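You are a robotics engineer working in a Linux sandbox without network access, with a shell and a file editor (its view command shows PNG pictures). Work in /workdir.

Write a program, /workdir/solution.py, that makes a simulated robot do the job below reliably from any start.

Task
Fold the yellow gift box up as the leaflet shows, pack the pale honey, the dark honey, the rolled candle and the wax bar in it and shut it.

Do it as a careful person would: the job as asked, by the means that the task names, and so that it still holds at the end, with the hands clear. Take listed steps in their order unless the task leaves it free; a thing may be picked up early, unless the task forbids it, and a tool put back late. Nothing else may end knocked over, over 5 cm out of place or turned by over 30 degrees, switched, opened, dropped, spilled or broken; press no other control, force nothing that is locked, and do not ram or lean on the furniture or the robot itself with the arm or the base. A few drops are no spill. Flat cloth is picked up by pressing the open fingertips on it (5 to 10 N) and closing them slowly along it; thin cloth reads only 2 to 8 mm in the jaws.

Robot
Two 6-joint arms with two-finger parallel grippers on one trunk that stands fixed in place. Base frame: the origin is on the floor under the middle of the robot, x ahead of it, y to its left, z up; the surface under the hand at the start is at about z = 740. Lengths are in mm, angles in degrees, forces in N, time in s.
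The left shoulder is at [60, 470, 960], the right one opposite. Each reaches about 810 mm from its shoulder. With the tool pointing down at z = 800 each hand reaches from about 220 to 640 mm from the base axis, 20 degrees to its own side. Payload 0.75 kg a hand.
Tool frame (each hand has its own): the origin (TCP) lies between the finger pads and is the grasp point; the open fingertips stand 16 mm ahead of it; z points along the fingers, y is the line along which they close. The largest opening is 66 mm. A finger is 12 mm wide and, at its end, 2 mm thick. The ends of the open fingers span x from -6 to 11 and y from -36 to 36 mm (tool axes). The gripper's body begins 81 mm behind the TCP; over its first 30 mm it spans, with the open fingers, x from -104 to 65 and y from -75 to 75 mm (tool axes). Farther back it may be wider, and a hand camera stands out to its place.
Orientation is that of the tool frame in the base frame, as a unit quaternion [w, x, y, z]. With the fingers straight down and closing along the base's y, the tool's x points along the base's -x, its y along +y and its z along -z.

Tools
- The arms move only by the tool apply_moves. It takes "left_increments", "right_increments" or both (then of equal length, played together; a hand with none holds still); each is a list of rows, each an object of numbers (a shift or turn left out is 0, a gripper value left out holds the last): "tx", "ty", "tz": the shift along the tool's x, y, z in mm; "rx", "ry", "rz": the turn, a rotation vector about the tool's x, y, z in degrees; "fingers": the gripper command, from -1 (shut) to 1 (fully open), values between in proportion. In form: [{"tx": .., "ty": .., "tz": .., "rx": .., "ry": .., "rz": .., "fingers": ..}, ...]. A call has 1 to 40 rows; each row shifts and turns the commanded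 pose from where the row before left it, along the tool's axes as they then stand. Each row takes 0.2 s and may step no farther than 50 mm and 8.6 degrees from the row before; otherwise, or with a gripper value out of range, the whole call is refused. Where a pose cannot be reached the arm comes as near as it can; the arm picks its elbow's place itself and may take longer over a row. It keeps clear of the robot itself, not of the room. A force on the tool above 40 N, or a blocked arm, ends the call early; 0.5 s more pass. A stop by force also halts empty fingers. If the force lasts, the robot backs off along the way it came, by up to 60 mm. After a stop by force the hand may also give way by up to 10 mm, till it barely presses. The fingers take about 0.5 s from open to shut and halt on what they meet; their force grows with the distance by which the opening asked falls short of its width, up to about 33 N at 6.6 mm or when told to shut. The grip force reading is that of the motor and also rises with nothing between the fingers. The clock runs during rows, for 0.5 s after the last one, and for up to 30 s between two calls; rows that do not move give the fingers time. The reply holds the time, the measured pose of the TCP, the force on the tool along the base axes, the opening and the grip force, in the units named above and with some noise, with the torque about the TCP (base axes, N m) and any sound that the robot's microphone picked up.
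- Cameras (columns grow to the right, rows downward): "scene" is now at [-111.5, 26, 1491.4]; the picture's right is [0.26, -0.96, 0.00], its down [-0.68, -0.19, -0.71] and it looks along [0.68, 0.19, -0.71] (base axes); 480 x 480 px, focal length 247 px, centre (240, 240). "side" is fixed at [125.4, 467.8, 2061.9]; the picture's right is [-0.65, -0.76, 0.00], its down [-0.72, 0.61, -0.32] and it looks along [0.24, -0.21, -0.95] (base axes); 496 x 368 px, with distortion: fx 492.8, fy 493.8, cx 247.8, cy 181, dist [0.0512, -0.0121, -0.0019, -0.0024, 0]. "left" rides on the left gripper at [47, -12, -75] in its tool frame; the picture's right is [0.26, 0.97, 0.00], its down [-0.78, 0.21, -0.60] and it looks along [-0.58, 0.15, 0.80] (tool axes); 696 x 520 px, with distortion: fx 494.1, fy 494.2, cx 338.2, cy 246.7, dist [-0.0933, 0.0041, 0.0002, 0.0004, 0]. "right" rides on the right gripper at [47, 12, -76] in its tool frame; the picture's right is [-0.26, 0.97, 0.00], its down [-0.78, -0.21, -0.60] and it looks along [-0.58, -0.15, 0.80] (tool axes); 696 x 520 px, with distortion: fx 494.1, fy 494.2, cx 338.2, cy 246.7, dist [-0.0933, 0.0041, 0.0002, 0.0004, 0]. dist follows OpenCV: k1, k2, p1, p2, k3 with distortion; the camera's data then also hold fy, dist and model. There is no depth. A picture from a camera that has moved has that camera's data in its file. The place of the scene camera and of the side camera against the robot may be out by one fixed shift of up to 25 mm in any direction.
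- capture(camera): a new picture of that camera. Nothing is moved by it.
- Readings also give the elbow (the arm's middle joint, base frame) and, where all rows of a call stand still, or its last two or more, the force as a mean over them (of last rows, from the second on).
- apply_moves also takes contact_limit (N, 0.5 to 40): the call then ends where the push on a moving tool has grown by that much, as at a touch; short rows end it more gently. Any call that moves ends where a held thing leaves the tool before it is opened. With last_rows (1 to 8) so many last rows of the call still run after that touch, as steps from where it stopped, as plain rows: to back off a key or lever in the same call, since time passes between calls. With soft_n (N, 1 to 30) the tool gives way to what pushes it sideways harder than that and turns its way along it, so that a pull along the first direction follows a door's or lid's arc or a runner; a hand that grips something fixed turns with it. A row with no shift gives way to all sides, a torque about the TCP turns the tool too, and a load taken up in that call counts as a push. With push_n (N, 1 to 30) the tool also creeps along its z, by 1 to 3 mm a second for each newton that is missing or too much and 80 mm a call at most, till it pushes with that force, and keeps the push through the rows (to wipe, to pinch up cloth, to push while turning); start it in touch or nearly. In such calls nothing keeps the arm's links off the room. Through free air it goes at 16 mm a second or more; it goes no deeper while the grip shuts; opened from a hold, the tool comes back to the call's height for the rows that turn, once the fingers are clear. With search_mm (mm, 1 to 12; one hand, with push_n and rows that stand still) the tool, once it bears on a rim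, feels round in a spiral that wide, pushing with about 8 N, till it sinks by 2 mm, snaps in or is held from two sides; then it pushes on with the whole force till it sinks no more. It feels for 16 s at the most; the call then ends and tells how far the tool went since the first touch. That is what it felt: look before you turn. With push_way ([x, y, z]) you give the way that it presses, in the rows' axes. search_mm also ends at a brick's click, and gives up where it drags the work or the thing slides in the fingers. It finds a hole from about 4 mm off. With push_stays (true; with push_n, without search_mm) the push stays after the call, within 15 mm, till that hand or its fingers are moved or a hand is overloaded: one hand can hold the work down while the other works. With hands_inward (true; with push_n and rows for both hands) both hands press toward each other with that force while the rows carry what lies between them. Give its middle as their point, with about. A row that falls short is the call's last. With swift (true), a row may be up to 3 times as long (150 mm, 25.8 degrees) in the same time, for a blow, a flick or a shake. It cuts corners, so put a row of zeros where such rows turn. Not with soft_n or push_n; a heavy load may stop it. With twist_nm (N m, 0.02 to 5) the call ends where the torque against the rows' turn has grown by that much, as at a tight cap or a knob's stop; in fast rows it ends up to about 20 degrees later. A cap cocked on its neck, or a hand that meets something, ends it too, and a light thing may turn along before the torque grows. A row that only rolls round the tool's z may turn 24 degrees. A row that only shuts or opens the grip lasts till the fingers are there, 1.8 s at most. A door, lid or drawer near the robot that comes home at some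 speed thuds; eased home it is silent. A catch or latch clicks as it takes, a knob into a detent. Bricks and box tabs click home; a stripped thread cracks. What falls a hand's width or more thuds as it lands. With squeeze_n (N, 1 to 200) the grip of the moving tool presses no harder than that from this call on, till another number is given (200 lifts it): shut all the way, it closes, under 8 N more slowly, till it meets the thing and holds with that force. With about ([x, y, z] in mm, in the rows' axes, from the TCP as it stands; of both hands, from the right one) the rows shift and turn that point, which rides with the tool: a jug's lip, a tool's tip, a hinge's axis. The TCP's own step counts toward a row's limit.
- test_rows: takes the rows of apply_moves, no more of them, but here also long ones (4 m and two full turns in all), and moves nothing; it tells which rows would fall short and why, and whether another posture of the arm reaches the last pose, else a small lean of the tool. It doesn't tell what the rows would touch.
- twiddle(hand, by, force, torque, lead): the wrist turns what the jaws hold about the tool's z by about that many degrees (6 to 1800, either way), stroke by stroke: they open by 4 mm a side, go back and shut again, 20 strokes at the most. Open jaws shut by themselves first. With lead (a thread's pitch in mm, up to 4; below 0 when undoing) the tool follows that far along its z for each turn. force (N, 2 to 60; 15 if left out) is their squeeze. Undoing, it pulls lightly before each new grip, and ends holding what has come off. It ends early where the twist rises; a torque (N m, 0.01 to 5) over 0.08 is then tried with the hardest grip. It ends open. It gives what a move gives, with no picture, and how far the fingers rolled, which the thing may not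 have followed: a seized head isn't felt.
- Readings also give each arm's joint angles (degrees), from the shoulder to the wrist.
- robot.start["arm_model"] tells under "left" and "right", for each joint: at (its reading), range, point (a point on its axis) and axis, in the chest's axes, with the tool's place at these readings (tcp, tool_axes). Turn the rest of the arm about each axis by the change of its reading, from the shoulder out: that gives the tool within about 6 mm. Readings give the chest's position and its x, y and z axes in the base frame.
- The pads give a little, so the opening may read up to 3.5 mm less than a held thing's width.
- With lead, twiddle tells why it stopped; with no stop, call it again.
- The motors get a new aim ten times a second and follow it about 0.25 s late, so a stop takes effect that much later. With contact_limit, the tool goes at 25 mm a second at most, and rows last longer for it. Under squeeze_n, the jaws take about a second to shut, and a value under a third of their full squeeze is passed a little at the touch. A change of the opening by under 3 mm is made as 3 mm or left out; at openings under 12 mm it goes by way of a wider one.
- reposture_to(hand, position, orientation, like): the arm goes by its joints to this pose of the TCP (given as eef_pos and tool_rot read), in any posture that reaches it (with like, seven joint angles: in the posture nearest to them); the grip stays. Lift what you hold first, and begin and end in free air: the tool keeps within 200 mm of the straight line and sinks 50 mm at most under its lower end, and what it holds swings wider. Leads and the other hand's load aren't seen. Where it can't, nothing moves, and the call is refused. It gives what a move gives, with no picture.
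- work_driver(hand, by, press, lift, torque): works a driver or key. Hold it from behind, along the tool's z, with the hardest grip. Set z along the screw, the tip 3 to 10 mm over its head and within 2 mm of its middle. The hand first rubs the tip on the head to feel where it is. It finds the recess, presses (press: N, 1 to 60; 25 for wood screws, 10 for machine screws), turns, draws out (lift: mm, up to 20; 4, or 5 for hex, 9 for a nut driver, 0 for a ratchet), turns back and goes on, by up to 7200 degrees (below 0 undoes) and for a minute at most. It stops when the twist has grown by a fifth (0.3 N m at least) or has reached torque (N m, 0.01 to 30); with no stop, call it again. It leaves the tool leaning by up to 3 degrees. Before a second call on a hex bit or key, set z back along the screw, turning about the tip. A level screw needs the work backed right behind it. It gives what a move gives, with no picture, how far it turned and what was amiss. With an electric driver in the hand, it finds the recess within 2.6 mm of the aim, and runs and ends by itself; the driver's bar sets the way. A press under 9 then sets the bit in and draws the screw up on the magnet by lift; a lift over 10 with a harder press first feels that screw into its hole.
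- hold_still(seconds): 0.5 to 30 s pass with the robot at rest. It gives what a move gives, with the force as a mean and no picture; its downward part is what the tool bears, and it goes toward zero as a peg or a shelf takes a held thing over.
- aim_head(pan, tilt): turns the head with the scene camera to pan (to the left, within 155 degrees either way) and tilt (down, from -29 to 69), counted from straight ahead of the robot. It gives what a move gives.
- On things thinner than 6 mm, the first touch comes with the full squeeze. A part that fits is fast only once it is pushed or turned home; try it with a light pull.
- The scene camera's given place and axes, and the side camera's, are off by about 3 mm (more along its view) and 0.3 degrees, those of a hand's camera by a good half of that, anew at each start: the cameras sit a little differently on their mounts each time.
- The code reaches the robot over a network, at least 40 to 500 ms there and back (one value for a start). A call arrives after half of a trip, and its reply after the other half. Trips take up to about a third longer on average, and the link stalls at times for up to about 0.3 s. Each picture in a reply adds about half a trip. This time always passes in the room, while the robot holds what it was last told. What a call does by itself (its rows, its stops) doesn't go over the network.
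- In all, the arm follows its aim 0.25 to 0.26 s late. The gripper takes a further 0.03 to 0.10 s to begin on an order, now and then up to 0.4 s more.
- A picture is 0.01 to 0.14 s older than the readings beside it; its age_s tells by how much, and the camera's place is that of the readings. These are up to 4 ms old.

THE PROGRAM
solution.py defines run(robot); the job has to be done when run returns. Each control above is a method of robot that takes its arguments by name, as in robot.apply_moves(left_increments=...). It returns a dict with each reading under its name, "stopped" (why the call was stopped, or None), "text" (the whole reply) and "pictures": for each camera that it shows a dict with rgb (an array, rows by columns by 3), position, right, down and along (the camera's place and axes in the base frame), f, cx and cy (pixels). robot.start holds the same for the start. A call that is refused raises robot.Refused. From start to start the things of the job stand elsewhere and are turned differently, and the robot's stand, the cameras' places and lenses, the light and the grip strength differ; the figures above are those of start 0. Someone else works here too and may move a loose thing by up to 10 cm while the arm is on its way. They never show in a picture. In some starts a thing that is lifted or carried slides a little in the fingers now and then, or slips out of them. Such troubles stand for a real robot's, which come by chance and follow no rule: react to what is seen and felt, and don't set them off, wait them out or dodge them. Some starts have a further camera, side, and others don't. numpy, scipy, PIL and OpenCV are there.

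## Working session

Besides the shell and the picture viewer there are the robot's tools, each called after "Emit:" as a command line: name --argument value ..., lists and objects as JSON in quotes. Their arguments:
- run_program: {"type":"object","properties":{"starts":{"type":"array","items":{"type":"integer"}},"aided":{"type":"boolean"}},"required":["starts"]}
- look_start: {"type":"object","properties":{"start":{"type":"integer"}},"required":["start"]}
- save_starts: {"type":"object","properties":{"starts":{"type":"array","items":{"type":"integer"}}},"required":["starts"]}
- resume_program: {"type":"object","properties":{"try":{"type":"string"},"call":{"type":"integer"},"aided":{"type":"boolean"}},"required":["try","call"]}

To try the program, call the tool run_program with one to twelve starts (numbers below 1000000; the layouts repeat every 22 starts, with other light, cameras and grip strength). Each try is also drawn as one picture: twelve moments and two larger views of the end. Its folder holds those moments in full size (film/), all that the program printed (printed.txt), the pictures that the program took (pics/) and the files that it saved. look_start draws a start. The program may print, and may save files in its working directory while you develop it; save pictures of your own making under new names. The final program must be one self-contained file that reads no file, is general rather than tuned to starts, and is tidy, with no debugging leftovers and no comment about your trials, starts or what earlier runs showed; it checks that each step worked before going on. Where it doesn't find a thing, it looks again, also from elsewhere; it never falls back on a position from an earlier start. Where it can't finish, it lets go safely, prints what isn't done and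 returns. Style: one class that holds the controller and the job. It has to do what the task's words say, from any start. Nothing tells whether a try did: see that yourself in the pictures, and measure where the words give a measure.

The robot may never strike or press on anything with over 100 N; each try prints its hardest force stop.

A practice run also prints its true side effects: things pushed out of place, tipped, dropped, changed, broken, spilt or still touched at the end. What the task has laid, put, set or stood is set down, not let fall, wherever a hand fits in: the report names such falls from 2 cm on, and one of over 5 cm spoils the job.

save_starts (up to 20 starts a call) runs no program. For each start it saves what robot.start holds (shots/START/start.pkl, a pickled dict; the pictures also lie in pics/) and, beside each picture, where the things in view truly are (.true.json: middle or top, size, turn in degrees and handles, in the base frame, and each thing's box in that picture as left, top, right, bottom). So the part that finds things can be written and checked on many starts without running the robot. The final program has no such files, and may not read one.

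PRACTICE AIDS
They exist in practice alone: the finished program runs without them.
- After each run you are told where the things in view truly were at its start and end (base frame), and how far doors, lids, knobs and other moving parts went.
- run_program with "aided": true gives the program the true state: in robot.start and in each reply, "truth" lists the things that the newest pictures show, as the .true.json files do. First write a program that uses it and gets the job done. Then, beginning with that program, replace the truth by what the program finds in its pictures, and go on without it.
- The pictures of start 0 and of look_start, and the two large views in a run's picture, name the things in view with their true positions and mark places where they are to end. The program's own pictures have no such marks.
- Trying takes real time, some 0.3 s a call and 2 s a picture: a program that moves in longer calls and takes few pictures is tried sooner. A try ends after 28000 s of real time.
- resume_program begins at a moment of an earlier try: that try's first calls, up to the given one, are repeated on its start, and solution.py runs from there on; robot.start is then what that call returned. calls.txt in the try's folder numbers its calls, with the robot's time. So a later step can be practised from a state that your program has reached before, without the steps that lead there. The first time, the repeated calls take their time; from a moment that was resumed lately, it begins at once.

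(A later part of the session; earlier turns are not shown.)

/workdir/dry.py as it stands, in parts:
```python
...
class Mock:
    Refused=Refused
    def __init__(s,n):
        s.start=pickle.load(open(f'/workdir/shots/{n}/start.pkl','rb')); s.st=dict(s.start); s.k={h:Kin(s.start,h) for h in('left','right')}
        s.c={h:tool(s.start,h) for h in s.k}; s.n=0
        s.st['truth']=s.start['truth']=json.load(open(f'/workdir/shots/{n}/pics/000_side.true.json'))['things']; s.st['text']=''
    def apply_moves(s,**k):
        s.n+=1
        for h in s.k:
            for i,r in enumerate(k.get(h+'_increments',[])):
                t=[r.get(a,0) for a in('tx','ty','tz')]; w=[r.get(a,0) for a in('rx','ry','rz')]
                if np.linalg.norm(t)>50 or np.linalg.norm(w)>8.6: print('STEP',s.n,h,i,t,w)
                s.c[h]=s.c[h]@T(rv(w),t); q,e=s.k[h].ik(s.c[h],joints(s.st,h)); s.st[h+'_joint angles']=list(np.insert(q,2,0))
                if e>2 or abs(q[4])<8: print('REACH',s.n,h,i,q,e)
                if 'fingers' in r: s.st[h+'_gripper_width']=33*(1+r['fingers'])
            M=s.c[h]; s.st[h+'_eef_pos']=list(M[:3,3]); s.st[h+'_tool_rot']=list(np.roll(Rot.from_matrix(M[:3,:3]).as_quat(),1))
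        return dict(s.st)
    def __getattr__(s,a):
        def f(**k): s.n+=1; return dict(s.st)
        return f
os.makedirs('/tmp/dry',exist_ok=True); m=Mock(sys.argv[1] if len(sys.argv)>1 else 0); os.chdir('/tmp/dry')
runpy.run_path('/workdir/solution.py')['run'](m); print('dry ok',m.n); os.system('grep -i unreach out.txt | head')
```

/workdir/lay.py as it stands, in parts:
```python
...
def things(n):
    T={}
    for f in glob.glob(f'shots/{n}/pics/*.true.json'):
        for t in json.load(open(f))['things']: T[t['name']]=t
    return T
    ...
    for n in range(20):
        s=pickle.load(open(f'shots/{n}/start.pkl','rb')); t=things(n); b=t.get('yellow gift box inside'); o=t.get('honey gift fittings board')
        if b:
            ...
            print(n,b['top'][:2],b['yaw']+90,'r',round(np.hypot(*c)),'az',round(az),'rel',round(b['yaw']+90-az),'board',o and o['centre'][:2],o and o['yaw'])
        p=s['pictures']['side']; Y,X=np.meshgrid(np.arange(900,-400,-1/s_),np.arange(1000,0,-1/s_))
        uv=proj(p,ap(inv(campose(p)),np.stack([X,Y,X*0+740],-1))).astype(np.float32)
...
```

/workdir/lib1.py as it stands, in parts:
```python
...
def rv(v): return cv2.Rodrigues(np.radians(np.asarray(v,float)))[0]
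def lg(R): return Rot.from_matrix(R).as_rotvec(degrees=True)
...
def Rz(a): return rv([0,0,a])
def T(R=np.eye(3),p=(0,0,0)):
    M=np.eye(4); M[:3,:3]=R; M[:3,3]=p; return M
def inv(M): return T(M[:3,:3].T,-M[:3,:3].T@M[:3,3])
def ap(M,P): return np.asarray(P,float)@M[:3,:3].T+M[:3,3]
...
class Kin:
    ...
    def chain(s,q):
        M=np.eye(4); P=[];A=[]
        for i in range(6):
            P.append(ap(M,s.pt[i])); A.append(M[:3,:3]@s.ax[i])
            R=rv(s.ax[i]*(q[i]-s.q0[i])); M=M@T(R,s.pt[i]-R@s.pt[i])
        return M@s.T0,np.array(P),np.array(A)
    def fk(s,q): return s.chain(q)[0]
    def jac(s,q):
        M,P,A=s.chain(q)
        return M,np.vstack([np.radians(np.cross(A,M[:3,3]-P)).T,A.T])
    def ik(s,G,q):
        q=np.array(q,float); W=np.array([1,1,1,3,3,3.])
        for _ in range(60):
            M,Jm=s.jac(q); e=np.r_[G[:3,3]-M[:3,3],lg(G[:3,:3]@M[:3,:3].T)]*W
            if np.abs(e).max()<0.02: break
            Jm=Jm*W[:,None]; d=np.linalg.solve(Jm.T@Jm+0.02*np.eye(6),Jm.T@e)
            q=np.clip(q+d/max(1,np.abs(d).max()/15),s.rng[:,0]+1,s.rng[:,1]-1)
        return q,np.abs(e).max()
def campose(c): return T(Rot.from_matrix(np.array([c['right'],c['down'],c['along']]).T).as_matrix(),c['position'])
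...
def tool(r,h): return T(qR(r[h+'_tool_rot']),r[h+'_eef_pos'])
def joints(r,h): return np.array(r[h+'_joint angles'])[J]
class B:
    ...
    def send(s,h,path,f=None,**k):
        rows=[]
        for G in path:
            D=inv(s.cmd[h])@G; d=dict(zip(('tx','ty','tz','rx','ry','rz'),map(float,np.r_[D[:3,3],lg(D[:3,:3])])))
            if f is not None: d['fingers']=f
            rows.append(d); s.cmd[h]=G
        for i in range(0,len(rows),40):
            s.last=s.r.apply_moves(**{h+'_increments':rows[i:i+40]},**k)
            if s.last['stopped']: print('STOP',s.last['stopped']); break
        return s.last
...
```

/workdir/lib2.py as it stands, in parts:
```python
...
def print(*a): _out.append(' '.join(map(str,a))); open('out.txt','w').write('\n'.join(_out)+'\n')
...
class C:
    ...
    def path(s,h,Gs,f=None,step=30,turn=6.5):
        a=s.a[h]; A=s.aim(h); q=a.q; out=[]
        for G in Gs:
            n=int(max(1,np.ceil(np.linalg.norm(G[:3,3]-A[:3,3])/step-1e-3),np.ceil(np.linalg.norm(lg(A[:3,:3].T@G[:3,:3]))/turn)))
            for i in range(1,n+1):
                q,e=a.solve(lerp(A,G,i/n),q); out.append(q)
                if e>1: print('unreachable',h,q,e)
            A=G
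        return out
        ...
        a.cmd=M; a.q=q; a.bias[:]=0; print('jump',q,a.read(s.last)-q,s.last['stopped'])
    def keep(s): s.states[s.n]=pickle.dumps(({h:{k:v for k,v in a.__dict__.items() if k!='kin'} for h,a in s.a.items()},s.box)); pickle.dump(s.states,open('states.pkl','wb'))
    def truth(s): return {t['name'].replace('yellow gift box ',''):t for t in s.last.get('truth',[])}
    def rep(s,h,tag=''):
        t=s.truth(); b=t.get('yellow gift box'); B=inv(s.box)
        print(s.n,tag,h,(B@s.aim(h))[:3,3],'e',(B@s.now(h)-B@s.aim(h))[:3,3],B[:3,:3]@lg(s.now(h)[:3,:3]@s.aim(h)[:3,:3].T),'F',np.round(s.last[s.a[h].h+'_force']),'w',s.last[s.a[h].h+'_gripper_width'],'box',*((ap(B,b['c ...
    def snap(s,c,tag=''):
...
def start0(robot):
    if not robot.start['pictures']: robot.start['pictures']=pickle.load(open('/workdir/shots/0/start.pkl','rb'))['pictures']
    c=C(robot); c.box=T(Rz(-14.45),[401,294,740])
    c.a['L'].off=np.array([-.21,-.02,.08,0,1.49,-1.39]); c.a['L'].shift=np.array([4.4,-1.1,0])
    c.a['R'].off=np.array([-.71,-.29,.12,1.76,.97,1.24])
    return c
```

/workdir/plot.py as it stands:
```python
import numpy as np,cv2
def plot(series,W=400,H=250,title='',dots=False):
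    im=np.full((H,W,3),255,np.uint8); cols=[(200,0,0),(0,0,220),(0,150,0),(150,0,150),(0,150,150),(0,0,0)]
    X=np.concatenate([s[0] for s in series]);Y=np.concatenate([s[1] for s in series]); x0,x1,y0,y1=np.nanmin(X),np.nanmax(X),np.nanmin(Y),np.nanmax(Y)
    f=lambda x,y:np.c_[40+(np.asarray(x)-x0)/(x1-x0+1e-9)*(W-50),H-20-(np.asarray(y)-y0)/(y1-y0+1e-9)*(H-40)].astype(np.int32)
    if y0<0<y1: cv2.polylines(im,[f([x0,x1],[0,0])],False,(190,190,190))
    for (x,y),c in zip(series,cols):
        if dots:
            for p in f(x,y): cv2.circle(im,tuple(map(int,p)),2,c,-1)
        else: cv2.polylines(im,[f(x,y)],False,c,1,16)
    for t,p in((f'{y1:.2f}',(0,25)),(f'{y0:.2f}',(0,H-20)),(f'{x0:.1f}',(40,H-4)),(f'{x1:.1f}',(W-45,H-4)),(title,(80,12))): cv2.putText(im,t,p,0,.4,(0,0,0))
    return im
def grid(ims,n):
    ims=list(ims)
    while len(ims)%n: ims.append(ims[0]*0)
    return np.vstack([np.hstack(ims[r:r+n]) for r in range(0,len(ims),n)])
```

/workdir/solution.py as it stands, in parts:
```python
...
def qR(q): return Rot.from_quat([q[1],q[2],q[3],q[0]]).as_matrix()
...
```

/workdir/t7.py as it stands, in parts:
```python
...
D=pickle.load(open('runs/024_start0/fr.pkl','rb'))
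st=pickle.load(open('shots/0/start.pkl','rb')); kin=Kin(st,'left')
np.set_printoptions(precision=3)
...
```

View /workdir/v/a.png

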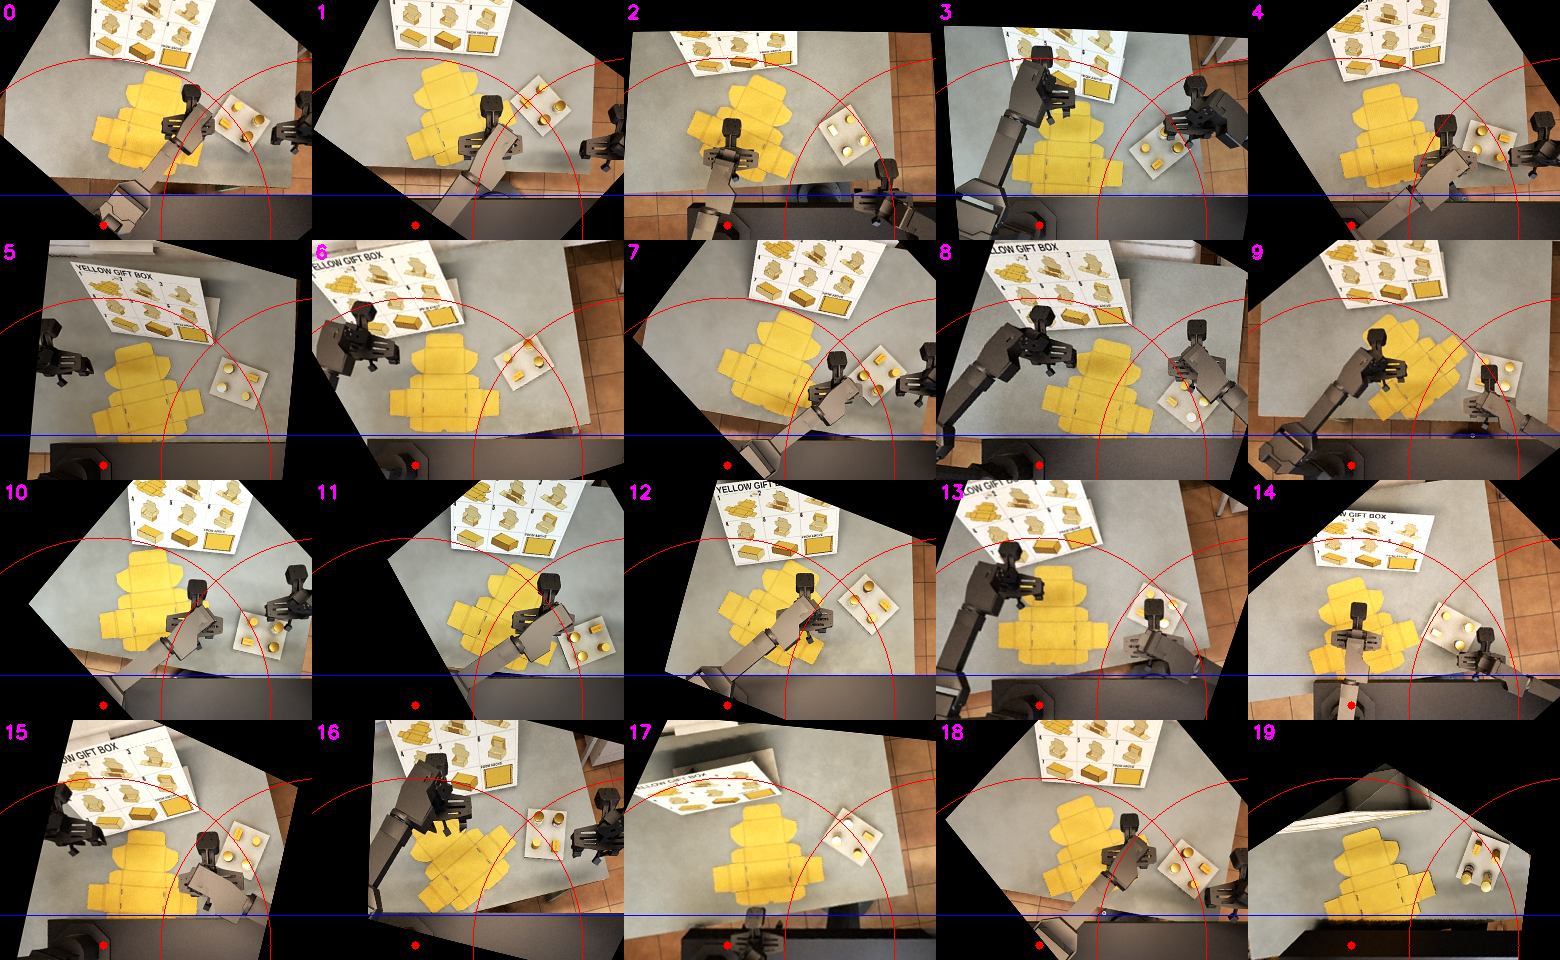

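```bash
cd /workdir; sed -n '1,/^def joints/p' lib1.py > lib3.py; cat >> lib3.py <<'E'
_out=[]
def say(*a): _out.append(' '.join(map(str,a))); open('out.txt','w').write('\n'.join(_out)+'\n')
TIP=T(p=[4,0,16])
def unit(v): v=np.asarray(v,float); return v/np.linalg.norm(v)
def pose(p,axis=(0,0,-1),jaw=(0,1,0)):
    z=unit(axis); x=unit(np.cross(jaw,z)); return T(np.c_[x,np.cross(z,x),z],p)
def about(p,axis,a): R=rv(unit(axis)*a); return T(R,np.asarray(p,float)-R@p)
def sh(x=0,y=0,z=0): return T(p=[x,y,z])
FLIP=T(Rz(180))
def torq(kin,q):
    M,P,A=kin.chain(q); g=np.array([0,0,-9.81e-3])
    ms=[(1,.8,(P[1]+P[2])/2+.2*(P[2]-P[1])),(2,.32,P[2]+(P[3]-P[2])*.55),(3,.41,P[3]+(P[4]-P[3])*.5),(4,.12,P[4]+(P[5]-P[4])*.5),(5,.7,ap(M,[-12,0,-110]))]
    return np.array([sum(A[j]@np.cross(c-P[j],m*g) for k,m,c in ms if k>=j) for j in range(6)])
def lerp(A,G,t): return T(A[:3,:3]@rv(lg(A[:3,:3].T@G[:3,:3])*t),A[:3,3]+(G[:3,3]-A[:3,3])*t)
def sym(h): return h+[(x,-y) for x,y in h[::-1]]
PAN={'base':(None,None,None,sym([(-56.5,93.3),(56.5,93.3)])),
 'fw':('base',(-56.5,0),(0,1),sym([(-56.5,90),(-119.3,90)])),'bw':('base',(56.5,0),(0,-1),sym([(56.5,90),(119.5,90)])),
 'lid':('bw',(119.5,0),(0,-1),sym([(119.5,82),(229.2,82)])),
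 'tuck':('lid',(229.2,0),(0,-1),sym([(229.2,78.2),(265,78.2),(273.1,76.7),(280.4,72.2),(285.3,65.6),(287.6,55.2)]))}
for k,s_ in(('l',1),('r',-1)):
    m=lambda P,a=1:[(x*a,y*s_) for x,y in P]; E_=[(59.8,90),(117.3,90),(115.8,117.2),(102.3,142.7),(64.3,142.7),(60,138.5)]
    PAN[k+'fe']=('fw',(0,90*s_),(s_,0),m(E_,-1)); PAN[k+'be']=('bw',(0,90*s_),(s_,0),m(E_))
    PAN[k+'ow']=('base',(0,93.3*s_),(s_,0),m([(-58.2,93.3),(58.2,93.3),(58.2,156.3),(-58.2,156.3)]))
    PAN[k+'wt']=(k+'ow',(0,156.3*s_),(s_,0),m([(-54,156.3),(54,156.3),(54,163.2),(-54,163.2)]))
    PAN[k+'iw']=(k+'wt',(0,163.2*s_),(s_,0),m([(-53.9,163.2),(53.9,163.2),(51,224.4),(-51,224.4)]))
    PAN[k+'lw']=('lid',(0,82*s_),(s_,0),m([(122.8,82),(123.9,91),(127.7,100),(134.3,109.6),(143.8,118.9),(157.5,129.3),(169.2,136.4),(204.3,136.4),(223.6,82)]))
def panel(n,A):
    par,p,ax,_=PAN[n]
    return np.eye(4) if par is None else panel(par,A)@about([*p,1.4],[*ax,0],A.get(n,0))
def cuboid(x,y,d,st=6):
    g=np.stack(np.meshgrid(*[np.linspace(a,b,int((b-a)/st)+2) for a,b in(x,y,d)],indexing='ij'),-1); m=np.ones(g.shape[:3],bool); m[1:-1,1:-1,1:-1]=0
    return g[m]*[1,1,-1]
BODY=dict(rail=cuboid((-29,21),(-75,75),(97,127)),mount=cuboid((-108,-24),(-28,28),(97,150)),cam=cuboid((16,61),(-35,15),(78,125)),wrist=cuboid((-39,31),(-40,40),(127,230)))
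FING=np.array([(u*min(5.2+.4*d,27),v*(2+.305*min(d,70)),-d) for d in np.r_[0:30:3,30:98:5] for u in np.linspace(-1,1,9) for v in(0,.5,1)])
def parts(w): return dict(BODY,fp=FING+[0,w/2,0],fm=(FING+[0,w/2,0])*[1,-1,1])
def pdist(P,poly):
    a=np.array(poly,float); d=np.roll(a,-1,0)-a; r=P[:,None,:2]-a; t=np.clip((r*d).sum(2)/(d*d).sum(1),0,1)
    e=np.linalg.norm(r-t[...,None]*d,axis=2).min(1); c=d[:,0]*r[...,1]-d[:,1]*r[...,0]; e[(c>=0).all(1)|(c<=0).all(1)]=0
    return np.hypot(e,P[:,2]-1.4)-1.4
def clear(G,w,A,lim=8,skip=()):
    out={}
    for k,P in parts(w).items():
        P=ap(G,P)
        if P[:,2].min()<lim: out[k+'/table']=int(P[:,2].min())
        for n in PAN:
            if n in skip and k[0]=='f': continue
            d=pdist(ap(inv(panel(n,A)),P),PAN[n][3]).min()
            if d<lim: out[k+'/'+n]=int(round(d))
    return out
SAG=np.array([0,.166,.134,.6,.4,0]); FR0=np.array([.21,.63,.46,.2,.29,.31]); FR1=np.array([0,.083,0,.107,.18,0]); STIFF=np.array([3,4,4,.6,2.5,.5])
class Arm:
    def __init__(s,start,h):
        s.h=h; s.kin=Kin(start,h); s.cmd=tool(start,h); s.cam=inv(s.cmd)@campose(start['pictures'][h]); s.loose=True
        s.off=np.zeros(6); s.shift=np.zeros(3); s.bias=np.zeros(6); s.q=s.read(start); s.dir=np.zeros(6); s.f=1
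    def tip(s,q): return T(p=s.shift)@s.kin.fk(q+s.off)@TIP
    def solve(s,G,q):
        q,e=s.kin.ik(T(p=-s.shift)@G@inv(TIP),q+s.off); return q-s.off,e
    def read(s,r): return s.kin.ik(tool(r,s.h),joints(r,s.h))[0]
    def lead(s,q,F=None):
        t=torq(s.kin,q); ff=0 if F is None else s.kin.jac(q)[1][:3].T@np.array(F,float)*.0573/STIFF
        return ff+(FR0+FR1*np.abs(t))*s.dir-SAG*t+s.bias
    def row(s,q,f,F=None):
        mv=np.abs(q-s.est)>.04; s.dir=np.where(mv,np.sign(q-s.est),s.dir); s.est=np.where(mv,q,s.est); s.q=q
        G=s.kin.fk(q+s.lead(q,F)); D=inv(s.cmd)@G; s.cmd=G; s.f=f
        return dict(zip(('tx','ty','tz','rx','ry','rz','fingers'),map(float,np.r_[D[:3,3],lg(D[:3,:3]),f])))
def short(k): return {'lid':'lid','tuck flap':'tuck','lid flap':'tuck'}.get(k,''.join(w[0] for w in k.split()))
PIV={'row':(0,-93.3),'low':(0,93.3),'fw':(-56.5,0),'bw':(56.5,0)}
class C:
    def __init__(s,robot,state=None):
        s.r=robot; s.last=robot.start; s.log=[]; s.n=0; s.states={}; s.A={}; s.h='L'; s.dry=hasattr(robot,'mock')
        if state:
            d,s.box,s.A=pickle.loads(state); s.a={}
            for h in d: s.a[h]=a=Arm.__new__(Arm); a.__dict__=d[h]; a.kin=Kin(robot.start,a.h)
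        else: s.a={h[0].upper():Arm(robot.start,h) for h in('left','right')}
    @property
    def arm(s): return s.a[s.h]
    def now(s): return inv(s.box)@s.arm.tip(s.arm.read(s.last))
    def aim(s): return inv(s.box)@s.arm.tip(s.arm.q)
    def width(s): return s.last[s.arm.h+'_gripper_width']
    def path(s,Gs,step=25,turn=5.5):
        a=s.arm; A=s.aim(); q=a.q; out=[]
        for G in Gs:
            n=int(max(1,np.ceil(np.linalg.norm(G[:3,3]-A[:3,3])/step-1e-3),np.ceil(np.linalg.norm(lg(A[:3,:3].T@G[:3,:3]))/turn-1e-3)))
            for i in range(1,n+1):
                q1,e=a.solve(s.box@lerp(A,G,i/n),q); m=int(np.ceil(np.abs(q1-q).max()/(1.6*turn)+1e-6))
                out+=[q+(q1-q)*j/m for j in range(1,m+1)]; q=q1
                if e>1: say('unreachable',q,round(e))
            A=G
        return out
    def play(s,qs,w=None,F=None,learn=False,**k):
        a=s.arm; q0=a.read(s.last); a.est=q0.copy(); F=None if F is None else s.box[:3,:3]@F
        fs=np.full(len(qs),a.f) if w is None else np.interp(np.linspace(0,1,len(qs)+1)[1:],np.linspace(0,1,np.size(w)),np.atleast_1d(w)/33-1)
        for i in range(0,len(qs),40):
            s.last=s.r.apply_moves(**{a.h+'_increments':[a.row(q,f,F) for q,f in zip(qs[i:i+40],fs[i:])]},**k); s.n+=1
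            if s.last['stopped']:
                say(s.n,'STOP',s.last['stopped'][:110]); a.q=a.read(s.last); a.cmd=tool(s.last,a.h); a.bias=a.bias-a.lead(a.q); a.loose=True; break
        if learn:
            q1=a.read(s.last); a.bias+=np.where((np.abs(q1-q0)>.25)|((a.q-q1)*a.dir>0),.7,0)*(a.q-q1)
        s.keep()
        ex=[l for l in s.last['text'].split('\n') if l and not l.startswith(('left','right','clock','chest','head','stop'))]
        if ex: say(s.n,'text:',ex)
    def go(s,Gs,w=None,step=25,turn=5.5,**k): s.play(s.path([Gs] if isinstance(Gs,np.ndarray) else Gs,step,turn),w,**k)
    def settle(s,G,w=None,n=2):
        s.go(G,w); G=G if isinstance(G,np.ndarray) else G[-1]
        for _ in range(n):
            if np.linalg.norm(s.now()[:3,3]-G[:3,3])<1.0: break
            a=s.arm; e=a.q-a.read(s.last); a.bias+=np.where(e*a.dir>0,.8,0)*e; s.go(G)
        if not s.arm.loose: s.arm.bias*=.5
    def wait(s,t): s.last=s.r.hold_still(seconds=t); s.n+=1; s.keep()
    def best(s,Gs,flips=(0,1)):
        """flip and start posture with the widest joint margins along the poses"""
        a=s.arm; out=[]
        for f in flips:
            for b in(60,-40):
                G=s.box@Gs[0]@(FLIP if f else np.eye(4)); d=G[:3,3]-a.kin.pt[0]; q=np.array([np.degrees(np.arctan2(d[1],d[0]))+(0 if s.h=='L' else 0),15,95,0,b,0]); qs=[]; worst=0
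                for G in Gs:
                    q,e=a.solve(s.box@G@(FLIP if f else np.eye(4)),q); qs.append(q); worst=max(worst,e)
                qs=np.array(qs); m=min((qs-a.kin.rng[:,0]).min(),(a.kin.rng[:,1]-qs).min(),np.abs(qs[:,4]).min()); out.append((m-worst*10,f,qs))
        return max(out,key=lambda o:o[0])
    def jump(s,G,like=None):
        a=s.arm; q,e=a.solve(s.box@G,a.q if like is None else np.array(like,float)); a.bias=np.zeros(6); a.dir=np.zeros(6); qc=q+a.lead(q); M=a.kin.fk(qc)
        s.last=s.r.reposture_to(hand=a.h,position=M[:3,3].tolist(),orientation=np.roll(Rot.from_matrix(M[:3,:3]).as_quat(),1).tolist(),like=np.insert(qc,2,0).tolist()); s.n+=1
        a.cmd=M; a.q=q; a.loose=False; s.keep()
        if e>1 or s.last['stopped'] or np.abs(a.read(s.last)-q).max()>3: say('jump',q,e,a.read(s.last)-q,s.last['stopped'])
    def swing(s,q1,w=None):
        """by the joints, in free air"""
        q=s.arm.q; n=int(np.ceil(np.abs(q1-q).max()/1.5))+1; qs=[]; A=s.arm.kin.fk(q)
        for i in range(1,n+1):
            qi=q+(q1-q)*i/n; G=s.arm.kin.fk(qi)
            if i==n or np.linalg.norm(G[:3,3]-A[:3,3])>22 or np.linalg.norm(lg(A[:3,:3].T@G[:3,:3]))>4.5: qs.append(qi); A=G
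        s.play(qs,w)
    def keep(s): s.states[s.n]=pickle.dumps(({h:{k:v for k,v in a.__dict__.items() if k!='kin'} for h,a in s.a.items()},s.box,s.A)); pickle.dump(s.states,open('states.pkl','wb'))
    def truth(s): return {short(t['name'].replace('yellow gift box ','')) if 'gift box ' in t['name'] else t['name']:t for t in s.last.get('truth',[])}
    def rep(s,tag=''):
        t=s.truth(); b=t.get('yellow gift box'); B=inv(s.box); A={k:round(v['now']) for k,v in t.items() if 'now' in v}
        ch={k:v for k,v in A.items() if abs(v-s.A.get(k,0))>1.5}; s.A.update(ch); yaw=np.degrees(np.arctan2(s.box[1,0],s.box[0,0]))
        say(s.n,tag,s.aim()[:3,3].round(),'e',(s.now()-s.aim())[:3,3],'F',(B[:3,:3]@s.last[s.arm.h+'_force']).round(),'w',s.width(),'box',*((ap(B,b['centre']).round(),int((b['yaw']+90-yaw+90)%180-90),b['tilt']) if b else ''),' '.join(f'{k}={v}' for k,v in ch.items())); s.keep()
    def snap(s,c,tag=''):
        r=s.r.capture(camera=c); s.n+=1; p=dict(r['pictures'][c]); s.last=dict(s.last,truth=r.get('truth',[]))
        s.log.append(dict(tag=tag,cam=c,pic=p,read={k:v for k,v in s.last.items() if k!='pictures'},n=s.n,box=s.box,tip=s.box@s.now(),A=dict(s.A))); s.keep()
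        pickle.dump(dict(log=s.log),open('log.pkl','wb')); return p
    def rebox(s):
        if s.dry: return
        t=s.truth(); A=[(0,0)]; b=t['yellow gift box']; Bq=[b['centre'][:2]]
        for n,p in PIV.items():
            if n in t: A.append(p); Bq.append(t[n]['pivot'][:2])
        A=np.array(A,float);Bq=np.array(Bq); a=A-A.mean(0);q=Bq-Bq.mean(0); num=(a[:,0]*q[:,1]-a[:,1]*q[:,0]).sum(); den=(a*q).sum(); y=np.radians(b['yaw']+90)
        if np.cos(y)*s.box[0,0]+np.sin(y)*s.box[1,0]<0: y+=np.pi
        R=Rz(np.degrees(np.arctan2(num+1e4*np.sin(y),den+1e4*np.cos(y)))); s.box=T(R,np.r_[Bq.mean(0)-R[:2,:2]@A.mean(0),740]); s.keep()
def resume(robot,run,n):
    import glob
    c=C(robot,pickle.load(open(glob.glob(f'/workdir/runs/{run:03d}_*/states.pkl')[0],'rb'))[n]); c.n=n; return c
def start0(robot):
    if not robot.start['pictures']: robot.start['pictures']=pickle.load(open('/workdir/shots/0/start.pkl','rb'))['pictures']
    c=C(robot); c.box=T(Rz(-14.45),[401,294,740])
    c.a['L'].off=np.array([-.21,-.02,.08,0,1.49,-1.39]); c.a['L'].shift=np.array([4.4,-1.1,0])
    c.a['R'].off=np.array([-.71,-.29,.12,1.76,.97,1.24])
    return c
E
cat > t8.py <<'E'
from lib3 import *
from lay import things
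t=things(0); print([ (k.replace('yellow gift box ',''),v.get('range'),v.get('shut')) for k,v in t.items() if 'gift box ' in k]); print(t['yellow gift box front wall'])
st=pickle.load(open('shots/0/start.pkl','rb')); print(Kin(st,'left').rng.tolist(),Kin(st,'left').fk(np.array([0,15,95,0,60,0]))[:3,3],Kin(st,'right').fk(np.array([0,15,95,0,60,0]))[:3,3])
# back ear grip search
for r0,y0 in((40,112),(45,122)):
  for sg in(30,45):
    G0=pose([56.5+r0,-y0,1.4],[-np.cos(np.radians(sg)),np.sin(np.radians(sg)),0],[0,0,1])
    for f in(0,1):
      print(r0,y0,sg,f)
      for th,e in((35,40),(60,20),(90,0),(120,-10),(138,-20)):
        A=dict(bw=th,rbe=e); G=panel('rbe',A)@G0@(FLIP if f else np.eye(4))
        print('   ',th,e,'lean',round(np.degrees(np.arccos(-G[2,2]))),'camup',G[2,0].round(1),clear(G,3,A,5,('rbe',)))
E
python3 t8.py
```

```text
[('inside', None, None), ('right outer wall', None, None), ('right front ear', None, None), ('right wall top', None, None), ('front wall', None, None), ('right back ear', None, None), ('right inner wall', None, None), ('back wall', None, None), ('left front ear', None, None), ('left outer wall', None, None)]
{'name': 'yellow gift box front wall', 'centre': [316.0, 316.0, 741.0], 'moves': 'turns', 'axis': [0.25, 0.97, 0.0], 'pivot': [346.0, 308.0, 741.0], 'now': 0.0, 'shut_open': [90.0, 0.0], 'box': [350, -44, 588, 68]}
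[[-175.0, 175.0], [-104.0, 70.0], [2.0, 178.0], [-175.0, 175.0], [-105.0, 126.0], [-175.0, 175.0]] [511.8 470.1 935.2] [ 511.8 -469.9  935.2]
40 112 30 0
    35 40 lean 41 camup 0.2 {'mount/lid': -1, 'mount/tuck': -1, 'mount/rlw': -1, 'fm/rlw': 0}
    60 20 lean 33 camup -0.3 {'rail/rlw': 1, 'mount/lid': -1, 'mount/tuck': -1, 'mount/rlw': -1, 'fm/rlw': -1}
    90 0 lean 30 camup -0.5 {'rail/rlw': -1, 'mount/lid': -1, 'mount/tuck': -1, 'mount/rlw': -1, 'fp/rlw': 0, 'fm/rlw': 0}
    120 -10 lean 37 camup -0.4 {'rail/rlw': 1, 'mount/lid': 0, 'mount/tuck': 0, 'mount/rlw': -1, 'fp/rlw': 1, 'fm/rlw': 4}
    138 -20 lean 45 camup -0.1 {'rail/rlw': 1, 'mount/lid': -1, 'mount/tuck': -1, 'mount/rlw': -1, 'fp/rlw': -1}
40 112 30 1
    35 40 lean 41 camup -0.2 {'cam/rlw': -1, 'fp/rlw': 0}
    60 20 lean 33 camup 0.3 {'cam/rlw': -1, 'fp/rlw': -1}
    90 0 lean 30 camup 0.5 {'rail/rlw': 5, 'cam/rlw': 0, 'fp/rlw': 0, 'fm/rlw': 0}
    120 -10 lean 37 camup 0.4 {'cam/rlw': -1, 'fp/rlw': 4, 'fm/rlw': 1}
    138 -20 lean 45 camup 0.1 {'cam/rlw': -1, 'fm/rlw': -1}
40 112 45 0
    35 40 lean 39 camup -0.0 {}
    60 20 lean 43 camup -0.5 {'mount/rlw': 5, 'fm/rlw': 5}
    90 0 lean 45 camup -0.7 {'mount/rlw': 2, 'fp/rlw': 3, 'fm/rlw': 3}
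    120 -10 lean 48 camup -0.6 {'mount/rlw': 4, 'fp/rlw': 5}
    138 -20 lean 49 camup -0.3 {'mount/rlw': 5, 'fp/rlw': 5}
40 112 45 1
    35 40 lean 39 camup 0.0 {}
    60 20 lean 43 camup 0.5 {'cam/rlw': -1, 'fp/rlw': 5}
    90 0 lean 45 camup 0.7 {'cam/rlw': 0, 'fp/rlw': 3, 'fm/rlw': 3}
    120 -10 lean 48 camup 0.6 {'cam/rlw': -1, 'fm/rlw': 5}
    138 -20 lean 49 camup 0.3 {'cam/rlw': -1, 'fm/rlw': 5}
45 122 30 0
    35 40 lean 41 camup 0.2 {'mount/lid': 4, 'mount/tuck': -1}
    60 20 lean 33 camup -0.3 {'mount/tuck': -1, 'mount/rlw': 1, 'fm/rlw': 1}
    90 0 lean 30 camup -0.5 {'mount/tuck': -1, 'mount/rlw': 0, 'fp/rlw': 0, 'fm/rlw': 0}
    120 -10 lean 37 camup -0.4 {'mount/tuck': 1, 'mount/rlw': 1, 'fp/rlw': 2}
    138 -20 lean 45 camup -0.1 {'mount/tuck': -1, 'mount/rlw': 1, 'fp/rlw': 1}
45 122 30 1
    35 40 lean 41 camup -0.2 {'cam/rlw': -1}
    60 20 lean 33 camup 0.3 {'cam/rlw': -1, 'fp/rlw': 1}
    90 0 lean 30 camup 0.5 {'cam/rlw': 0, 'fp/rlw': 0, 'fm/rlw': 0}
    120 -10 lean 37 camup 0.4 {'cam/rlw': -1, 'fm/rlw': 2}
    138 -20 lean 45 camup 0.1 {'cam/rlw': -1, 'fm/rlw': 1}
45 122 45 0
    35 40 lean 39 camup -0.0 {}
    60 20 lean 43 camup -0.5 {}
    90 0 lean 45 camup -0.7 {}
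    120 -10 lean 48 camup -0.6 {}
    138 -20 lean 49 camup -0.3 {}
45 122 45 1
    35 40 lean 39 camup 0.0 {}
    60 20 lean 43 camup 0.5 {'cam/rlw': 0}
    90 0 lean 45 camup 0.7 {'cam/rlw': 0}
    120 -10 lean 48 camup 0.6 {'cam/rlw': -1}
    138 -20 lean 49 camup 0.3 {'cam/rlw': 1}
```

```bash
cd /workdir; sed -n '/^def run/,$p' runs/018_start0/solution.py; sed 's/  */ /g' runs/018_start0/out.txt | cut -c1-170 | head -24
```

```text
def run(robot):
    c=start0(robot); P=c.P; F=[0,0,-12]
    c.go('L',P([0,290,150],(0,25),0),1,learn=True)
    c.snap('side')
    Q=lambda x,z,l,w=66:P([x,-40,z],(l,0),90)@T(p=[0,w/2,0])
    A=lambda x,z,l,w=66:P([x,-40,z],(l,0),90)@T(p=[0,-w/2,0])
    g=lambda w:min(w/33-1,1)
    fw=lambda:c.truth()['front wall']['now']
    c.go('L',[P([-60,100,150],(0,0),90),Q(-56,60,-2)],learn=True)
    x=-53.3
    c.settle('L',Q(x,8,-3),1); c.go('L',[Q(x,3,-3)],step=2); c.rep('L','land')
    c.go('L',[Q(x,2.5,-2.8)]*2,F=F);c.rep('L','press')
    c.go('L',[Q(x,2.8,l,65) for l in(-2.8,-2.6,-2.4,-2.2,-2,-1.8,-1.5,-1,0)],-1,F=F,squeeze_n=6);c.rep('L','sq')
    for a in(8,16,22,28,34,40,46,55):
        c.go('L',Q(x,2.8,a,62),turn=3,F=F); c.rep('L',f"{a} g{c.last['left_grasp_force']}")
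        if a in(8,22,28,34): c.snap('left',a); c.snap('side')
    c.save()
    if fw()<30: return
    c.go('L',Q(x,2.8,29,62),turn=3,F=F); c.rep('L',29)
    c.go('L',[Q(x,2.8,29,66)]*3,1,F=F); c.rep('L','open')
    c.go('L',[Q(x,2.8,0,66)],1,F=F); c.rep('L','back')
    w=63*np.cos(np.radians(fw()))+5
    c.go('L',[Q(x,2.8,0,w)],g(w),F=F); c.go('L',[Q(x,2.8,0,w-2)]*4,-1,F=F); c.rep('L','sq')
    c.go('L',Q(x,2.8,55,w-3),turn=3,F=F); c.rep('L',55)
    c.go('L',Q(x,2.8,29,w-3),turn=3,F=F); c.rep('L',29)
    c.go('L',[Q(x,2.8,29,w+5)]*3,g(w+5),F=F); c.rep('L','open')
    c.go('L',[Q(x,5,0,w+5),Q(x,40,0,66)],1); c.rep('L','back'); c.rebox()
    H=lambda a,r,dz=0:P([-56.5,-30,1.4+dz],(a-90,0),90)@T(p=[0,0,-r])
    a0=fw()
    c.go('L',[H(a0,60),H(a0,30)])
    for a in(90,100,110,120,130):
        c.go('L',[H(fw(),30)],g(20)); c.go('L',[H(fw(),30)]*3,-1,squeeze_n=200); c.rep('L','grip')
        c.go('L',H(a,30,-1),turn=4); c.rep('L',a)
        c.go('L',H(a-20,30),turn=4); c.go('L',[H(a-20,30)]*2,g(40)); c.rep('L','rel'); c.go('L',[H(a-20,30)]*10); c.rep('L','rel'); c.rebox()
    c.go('L',[H(fw(),30)],g(20)); c.go('L',[H(fw(),30)]*3,-1); c.rep('L','grip'); c.go('L',H(90,30))
    for z in(5,10,20,40,70,100,130):
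        c.go('L',H(90,30,z),step=10); c.rep('L',f'z{z}')
        if z in(40,130): c.snap('side'); c.rep('L'); c.snap('scene'); c.rep('L')
    c.go('L',H(90,30,0),step=10); c.go('L',[H(90,30)]*2,g(40)); c.rep('L','rel')
    c.go('L',[H(90,130),P([0,290,150],(0,25),0)]); c.snap('side'); c.rep('L')
    c.save()
7 land L [-86.3 -40. 1.3] e [-0.4 0.5 0.5] [ 0.1 0.1 -0.2] F [-3. 3. 4.] w 66.1 box [ 0. -0. 1.] -104 0 {}
8 press L [-86.3 -40. 0.9] e [-0.6 0.5 0.2] [-0.1 0.1 -0. ] F [-3. 1. 17.] w 65.9 box [ 0. -0. 2.] -104 0 {}
9 sq L [-85.8 -40. 2.8] e [-0.9 0.6 -0.1] [ 0.1 0.1 -0.1] F [-9. 4. 19.] w 64.6 box [-1. -0. 2.] -104 0 {'fw': 2.9}
10 8 g4.7 L [-84. -40. 7.1] e [-2.4 0.5 0.4] [0. 0.3 0.1] F [-8. 5. 19.] w 64.3 box [-1. -0. 1.] -104 0 {'fw': 11.5}
13 16 g6.7 L [-83.1 -40. 11.3] e [-2. 0.2 0.3] [-0.1 0.4 0. ] F [-9. 5. 21.] w 63.9 box [-1. -0. 1.] -104 0 {'fw': 19.8}
14 22 g6.1 L [-82. -40. 14.4] e [-1.8 0.3 0.4] [ 0.2 0.1 -0. ] F [-10. 5. 21.] w 63.5 box [-1. -0. 1.] -104 0 {'fw': 25.8}
17 28 g4.3 L [-80.7 -40. 17.4] e [-1.4 0.5 0.6] [-0.1 0.2 0.1] F [-10. 7. 24.] w 63.4 box [ 0. -0. 1.] -104 0 {'fw': 32.1}
20 34 g3.6 L [-79. -40. 20.1] e [-1.5 0.5 0.6] [ 0. -0. -0.1] F [-10. 5. 21.] w 62.8 box [ 0. -0. 1.] -104 0 {'fw': 38.1}
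23 40 g4.5 L [-77. -40. 22.7] e [-1.1 0.3 0.4] [-0.1 0.3 -0.1] F [-8. 4. 23.] w 62.3 box [ 0. -0. 1.] -104 0 {'fw': 44.4}
24 46 g3.6 L [-74.8 -40. 25.1] e [-1.1 0.5 0.7] [-0. 0.1 -0.2] F [-8. 4. 22.] w 61.9 box [ 0. -0. 1.] -104 0 {'fw': 50.4}
25 55 g4.5 L [-71.1 -40. 28.2] e [-2.2 0.4 0.1] [-0.3 0.7 -0.4] F [-10. 5. 21.] w 60.1 box [ 0. -0. 1.] -104 0 {'fw': 58.5}
26 29 L [-80.4 -40. 17.8] e [-2.3 -0.2 0.7] [-0.2 0.6 -0.4] F [ 3. -1. 10.] w 59.9 box [1. 0. 1.] -104 0 {'fw': 31.3}
27 open L [-82.2 -40. 18.8] e [-0.7 -0.4 0.3] [-0.1 -0. -0.5] F [ 4. -1. 9.] w 65.0 box [2. 0. 2.] -104 0 {'fw': 28.0}
28 back L [-86.3 -40. 2.8] e [-1.2 -0.5 0.1] [ 0.1 0.5 -0.1] F [ 5. -4. 2.] w 66.1 box [2. 0. 2.] -104 0 {'fw': 27.7}
30 sq L [-82.7 -40. 2.8] e [-1.1 -0.4 -0.3] [-0.1 0.1 -0.2] F [-7. 5. 15.] w 52.7 box [-1. -0. 2.] -104 0 {'fw': 28.7}
31 55 L [-69.9 -40. 26.5] e [-0.5 -0.2 -2.2] [-0.4 0.3 -0.3] F [-8. 4. 18.] w 50.0 box [-1. -0. 1.] -104 0 {'fw': 85.7}
32 29 L [-78.6 -40. 16.8] e [-0.6 -0.4 -0.3] [-0.1 0.5 -0.7] F [ 5. -2. 7.] w 50.4 box [-1. -0. 1.] -104 0 {'fw': 59.9}
33 open L [-82.1 -40. 18.7] e [ 0.9 -1. 0.2] [-0.3 -0. -0.4] F [ 7. -3. 7.] w 64.6 box [ 2. -0. 2.] -104 0 {'fw': 43.2}
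34 back L [-86.3 -40. 40. ] e [ 2.4 -0.5 -1.8] [-0.1 -0.1 -0.4] F [ 3. -1. -5.] w 65.3 box [ 2. -0. 2.] -104 0 {'fw': 43.2}
unreachable L [ 46. 7.1 147.3 -66.1 11.5 175.4] 29.864488555076324
unreachable L [ 48.7 7.3 150.9 -99. 14.4 175.4] 120.84833565597283
unreachable L [ 51.9 8.8 154.4 -119.2 21.8 175.4] 170.92164069301603
unreachable L [ 55.4 11.9 157.4 -128.7 31.6 175.4] 188.6447790158078
unreachable L [ 59.2 16.5 159.7 -132.7 42.4 175.4] 195.1272068307058
```

```bash
cd /workdir; cat > mk.sh <<'E'
cd /workdir; cat lib3.py man.py - > solution.py; python3 dry.py $1 && sed 's/  */ /g' /tmp/dry/out.txt | grep -E "^(jump|unreach|CLR|best)" | head -${2:-12}
E
chmod +x mk.sh
python3 - <<'E'
s=open('/workdir/dry.py').read()
s=s.replace("    Refused=Refused\n","    Refused=Refused; mock=1\n").replace("    def __getattr__","""    def reposture_to(s,hand,position,orientation,like):
        M=s.c[hand]=T(qR(orientation),position); s.st[hand+'_joint angles']=like; s.st[hand+'_eef_pos']=position; s.st[hand+'_tool_rot']=orientation; return dict(s.st)
    def __getattr__""").replace("; os.system('grep -i unreach out.txt | head')","").replace("if e>2 or abs(q[4])<8: print","if e>2: print")
open('/workdir/dry.py','w').write(s)
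E
cat > man.py <<'E'
def S(a): return np.sin(np.radians(a))
def Co(a): return np.cos(np.radians(a))
def drag(c,goal,F=8):
    G=pose([0,0,2.8],jaw=[0,1,0]); D=inv(c.box)@goal
    m,f,qs=c.best([sh(z=60)@G,G,lerp(G,D@G,.5),D@G]); G=G@(FLIP if f else np.eye(4))
    c.jump(sh(z=100)@G,qs[0]); c.settle(sh(z=8)@G,66); c.go(G,step=2); c.go([G]*2,F=[0,0,-F]); c.rep('press')
    c.go(D@G,step=8,turn=3,F=[0,0,-F]); c.rep('drag'); c.go(sh(z=50)@D@G); c.box=goal; c.rep('up')
def pinch(c,crease,out,along,to=56,w0=66,far=60.5):
    """crease: point on the crease; out: way from it to the free edge"""
    out=np.array(out,float); ax=np.cross(out,[0,0,1]); B=np.array([*crease,0])+out*(far+2.5-w0)
    def Q(z,l,w): return about(B+[0,0,z],ax,l)@pose(B+[0,0,z]+out*w/2,jaw=out)
    m,f,qs=c.best([Q(60,0,66)]+[Q(2.8,l,62) for l in(0,15,30,45,to)]); say('best',m,f,qs[[0,-1]].round()); X=FLIP if f else np.eye(4); F=[0,0,-12]
    c.swing(qs[0],w0); c.settle(Q(8,-3,w0)@X); c.go(Q(3,-3,w0)@X,step=2); c.go([Q(2.5,-2.8,w0)@X]*2,F=F); c.rep('press')
    c.go([Q(2.8,l,w0-1)@X for l in(-2.8,-2.6,-2.4,-2.2,-2,-1.8,-1.5,-1,0)],0,F=F,squeeze_n=6); c.rep('sq')
    for a in(8,16,22,28,34,40,46,to):
        c.go(Q(2.8,a,far-.5)@X,turn=3,F=F)
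        if a in(8,22,40,to): c.rep(a)
    c.wait(3); c.go(Q(2.8,32,far-1)@X,turn=3,F=F); c.go([Q(2.8,32,far+4)@X]*3,far+4,F=F); c.rep('open')
    c.go([Q(2.8,32,far+4)@sh(z=-z)@X for z in(5,70)],step=10); c.rep('off')
def backwall(c,s=-1):
    G0=pose([101.5,122*s,1.4],[-1,-s,0],[0,0,1]); G0=G0 if G0[1,0]*s>0 else G0@FLIP
    H=lambda th,e,dz=0:sh(z=dz)@panel('lbe' if s>0 else 'rbe',dict(bw=th,lbe=e,rbe=e))@G0
    a=c.A.get('bw',30) if not c.dry else 30
    path=[H(a,30),H(60,20),H(90,0),H(120,-10),H(138,-15)]
    m,f,qs=c.best([H(a,30)@sh(z=-50)]+path,(0,)); say('best',m,f,qs.round())
    c.swing(qs[0],40); c.settle(H(a+3,22)@sh(z=-3)); c.rep('at'); c.snap('side')
    c.go([H(a+5,25)]*3,0,squeeze_n=200); c.rep('grip')
    for th,e,dz in((60,20,0),(80,5,-1),(100,0,-2),(120,-10,-2),(130,-12,-2),(138,-15,-2)):
        c.go(H(th,e,dz),turn=3); c.rep(th)
    c.wait(4); c.rep('held'); c.snap('side')
    c.go([H(120,-10,-1),H(86,0)],turn=3); c.go([H(86,0)]*2,30); c.rep('open'); c.go(H(86,0)@sh(z=-60)); c.rep('off'); c.snap('side')
E
./mk.sh <<'E'
def run(robot):
    c=start0(robot); c.snap('side')
    drag(c,T(Rz(25),[385,335,740])); c.snap('side'); c.rep(); c.rebox()
    pinch(c,(56.5,-104),(1,0,0),(0,1,0)); c.rebox(); c.snap('side')
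    backwall(c)
E
```

```text
REACH 39 left 5 [ 42.1  60.1  48.8 -29.9 103.4 174. ] 3.6804344902361814
REACH 39 left 6 [ 42.5  59.8  49.9 -30.4 102.7 174. ] 3.6557522457400955
REACH 39 left 7 [ 43.   59.4  50.9 -31.  102.1 174. ] 3.6279396866481872
REACH 40 left 0 [ 43.4  61.8  52.  -31.7 101.4 174. ] 3.7188568733556058
REACH 40 left 1 [ 43.8  58.7  53.  -32.3 100.7 174. ] 3.628150193451721
REACH 40 left 2 [ 44.2  58.5  54.  -32.9 100.1 174. ] 3.6565152492863393
REACH 40 left 3 [ 44.6  58.3  54.8 -33.6  99.6 174. ] 3.6863606297676066
REACH 40 left 4 [ 45.1  58.2  55.5 -34.3  99.3 174. ] 3.7176142941652337
REACH 40 left 5 [ 45.5  58.1  56.2 -35.   98.9 174. ] 3.750200002195513
REACH 41 left 0 [ 45.2  60.7  56.6 -34.8  98.6 174. ] 3.8560662570390978
REACH 41 left 1 [ 45.8  57.8  57.1 -35.5  98.3 174. ] 3.7608159897535867
REACH 41 left 2 [ 46.   57.7  57.5 -35.7  98.  174. ] 3.7674542865104765
REACH 41 left 3 [ 46.1  57.6  57.9 -36.   97.8 174. ] 3.7749611552261304
REACH 41 left 4 [ 46.3  57.5  58.3 -36.2  97.6 174. ] 3.7833203456655857
REACH 41 left 5 [ 46.5  57.4  58.6 -36.5  97.4 174. ] 3.7925136249685654
REACH 41 left 6 [ 46.6  57.4  58.9 -36.8  97.2 174. ] 3.80252081387162
REACH 41 left 7 [ 46.8  57.4  59.1 -37.1  97.1 174. ] 3.8133198261209458
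REACH 41 left 8 [ 46.9  57.4  59.3 -37.3  97.  174. ] 3.824886711343879
REACH 41 left 9 [ 47.1  57.4  59.5 -37.6  96.9 174. ] 3.837195701603582
REACH 44 left 0 [ 46.   60.5  57.1 -36.1  98.6 174. ] 3.9086844276440305
REACH 44 left 1 [ 45.3  60.9  55.6 -35.   99.6 174. ] 3.872496837892161
REACH 44 left 2 [ 44.6  61.2  54.1 -33.9 100.5 174. ] 3.8299416400741277
REACH 44 left 3 [ 43.9  61.5  52.7 -32.8 101.3 174. ] 3.7811156624845017
REACH 44 left 4 [ 43.2  61.8  51.3 -31.7 102.1 174. ] 3.7261304781492663
REACH 44 left 5 [ 42.5  62.1  50.  -30.6 102.9 174. ] 3.6651120798468435
REACH 44 left 6 [ 41.9  62.5  48.7 -29.6 103.6 174. ] 3.609434294220522
REACH 44 left 7 [ 41.2  63.   47.2 -28.6 104.5 174. ] 3.6199314288865354
STEP 46 left 0 [-14.625470975372991, -3.580610218319862, -52.578867732184335] [4.367883233815978, 8.076821912568835, -1.1666742441369289]
dry ok 47
best 27.446318074554792 0 [[ 24. 36. 84. -0. 58. -40.]
best -1144.1056455025582 0 [[ 26. 63. 21. -4. 117. 90.]
unreachable [ 26. 64.3 20.8 -4.2 118.3 91. ] 26
unreachable [ 26.1 63.7 20.8 -4.5 117.8 92.2] 43
unreachable [ 26.2 63.6 20.8 -4.8 117.6 93.4] 61
unreachable [ 26.2 63.5 20.8 -4.9 117.6 94.6] 79
unreachable [ 26.1 63.5 20.8 -5. 117.5 95.8] 97
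unreachable [ 26.1 63.4 20.8 -4.9 117.5 97.1] 115
unreachable [ 26.1 64.8 20.8 -4.9 118.8 97.1] 31
unreachable [ 26.1 63.9 20.8 -4.9 118. 97.1] 48
unreachable [ 26.1 63.7 20.8 -4.9 117.7 97.1] 65
unreachable [ 26.1 63.5 20.8 -4.9 117.6 97.1] 81
```

```bash
cd /workdir; python3 - <<'E'
from lib3 import *
np.set_printoptions(precision=3)
for n in (0,5):
  st=pickle.load(open(f'shots/{n}/start.pkl','rb'))
  for h in('left','right'):
    k=Kin(st,h); M,P,A=k.chain(np.zeros(6)); print(h); print(np.c_[P,A]); print(M[:3])
E
```

```text
left
[[  60.     470.1    912.2      0.       0.      -1.   ]
 [  60.     470.1    960.2     -0.       1.       0.   ]
 [ 119.55   470.051 1260.224   -0.       1.       0.   ]
 [ 119.554  470.125 1460.244   -0.      -0.      -1.   ]
 [ 119.606  470.092 1560.249   -0.       1.       0.   ]
 [ 119.627  470.161 1664.956   -0.       0.      -1.   ]]
[[   1.       0.001   -0.001  119.576]
 [  -0.001    1.      -0.     470.099]
 [   0.001    0.       1.    1759.961]]
right
[[  60.    -469.9    912.1      0.       0.       1.   ]
 [  60.    -469.9    960.2      0.       1.       0.   ]
 [ 119.541 -469.874 1260.199    0.       1.       0.   ]
 [ 119.462 -469.895 1460.231   -0.      -0.       1.   ]
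 [ 119.472 -469.905 1560.245    0.       1.      -0.   ]
 [ 119.558 -469.936 1665.058   -0.      -0.       1.   ]]
[[   1.      -0.001   -0.001  119.466]
 [   0.001    1.      -0.    -469.849]
 [   0.001    0.       1.    1760.067]]
left
[[  59.9    470.     912.1      0.       0.      -1.   ]
 [  59.9    470.     960.2     -0.       1.       0.   ]
 [ 119.471  469.974 1260.176   -0.       1.      -0.   ]
 [ 119.373  469.959 1460.194    0.      -0.      -1.   ]
 [ 119.372  469.998 1560.182   -0.       1.       0.   ]
 [ 119.337  469.97  1664.99     0.       0.      -1.   ]]
[[   1.       0.001   -0.001  119.326]
 [  -0.001    1.      -0.     469.977]
 [   0.001    0.       1.    1759.997]]
right
[[  59.9   -470.     912.2      0.       0.       1.   ]
 [  59.9   -470.     960.2      0.       1.       0.   ]
 [ 119.416 -469.977 1260.163    0.       1.      -0.   ]
 [ 119.445 -469.98  1460.187    0.       0.       1.   ]
 [ 119.401 -469.955 1560.228    0.       1.      -0.   ]
 [ 119.406 -470.013 1664.943    0.       0.       1.   ]]
[[   1.      -0.001   -0.001  119.39 ]
 [   0.001    1.       0.    -469.993]
 [   0.001   -0.       1.    1759.956]]
```

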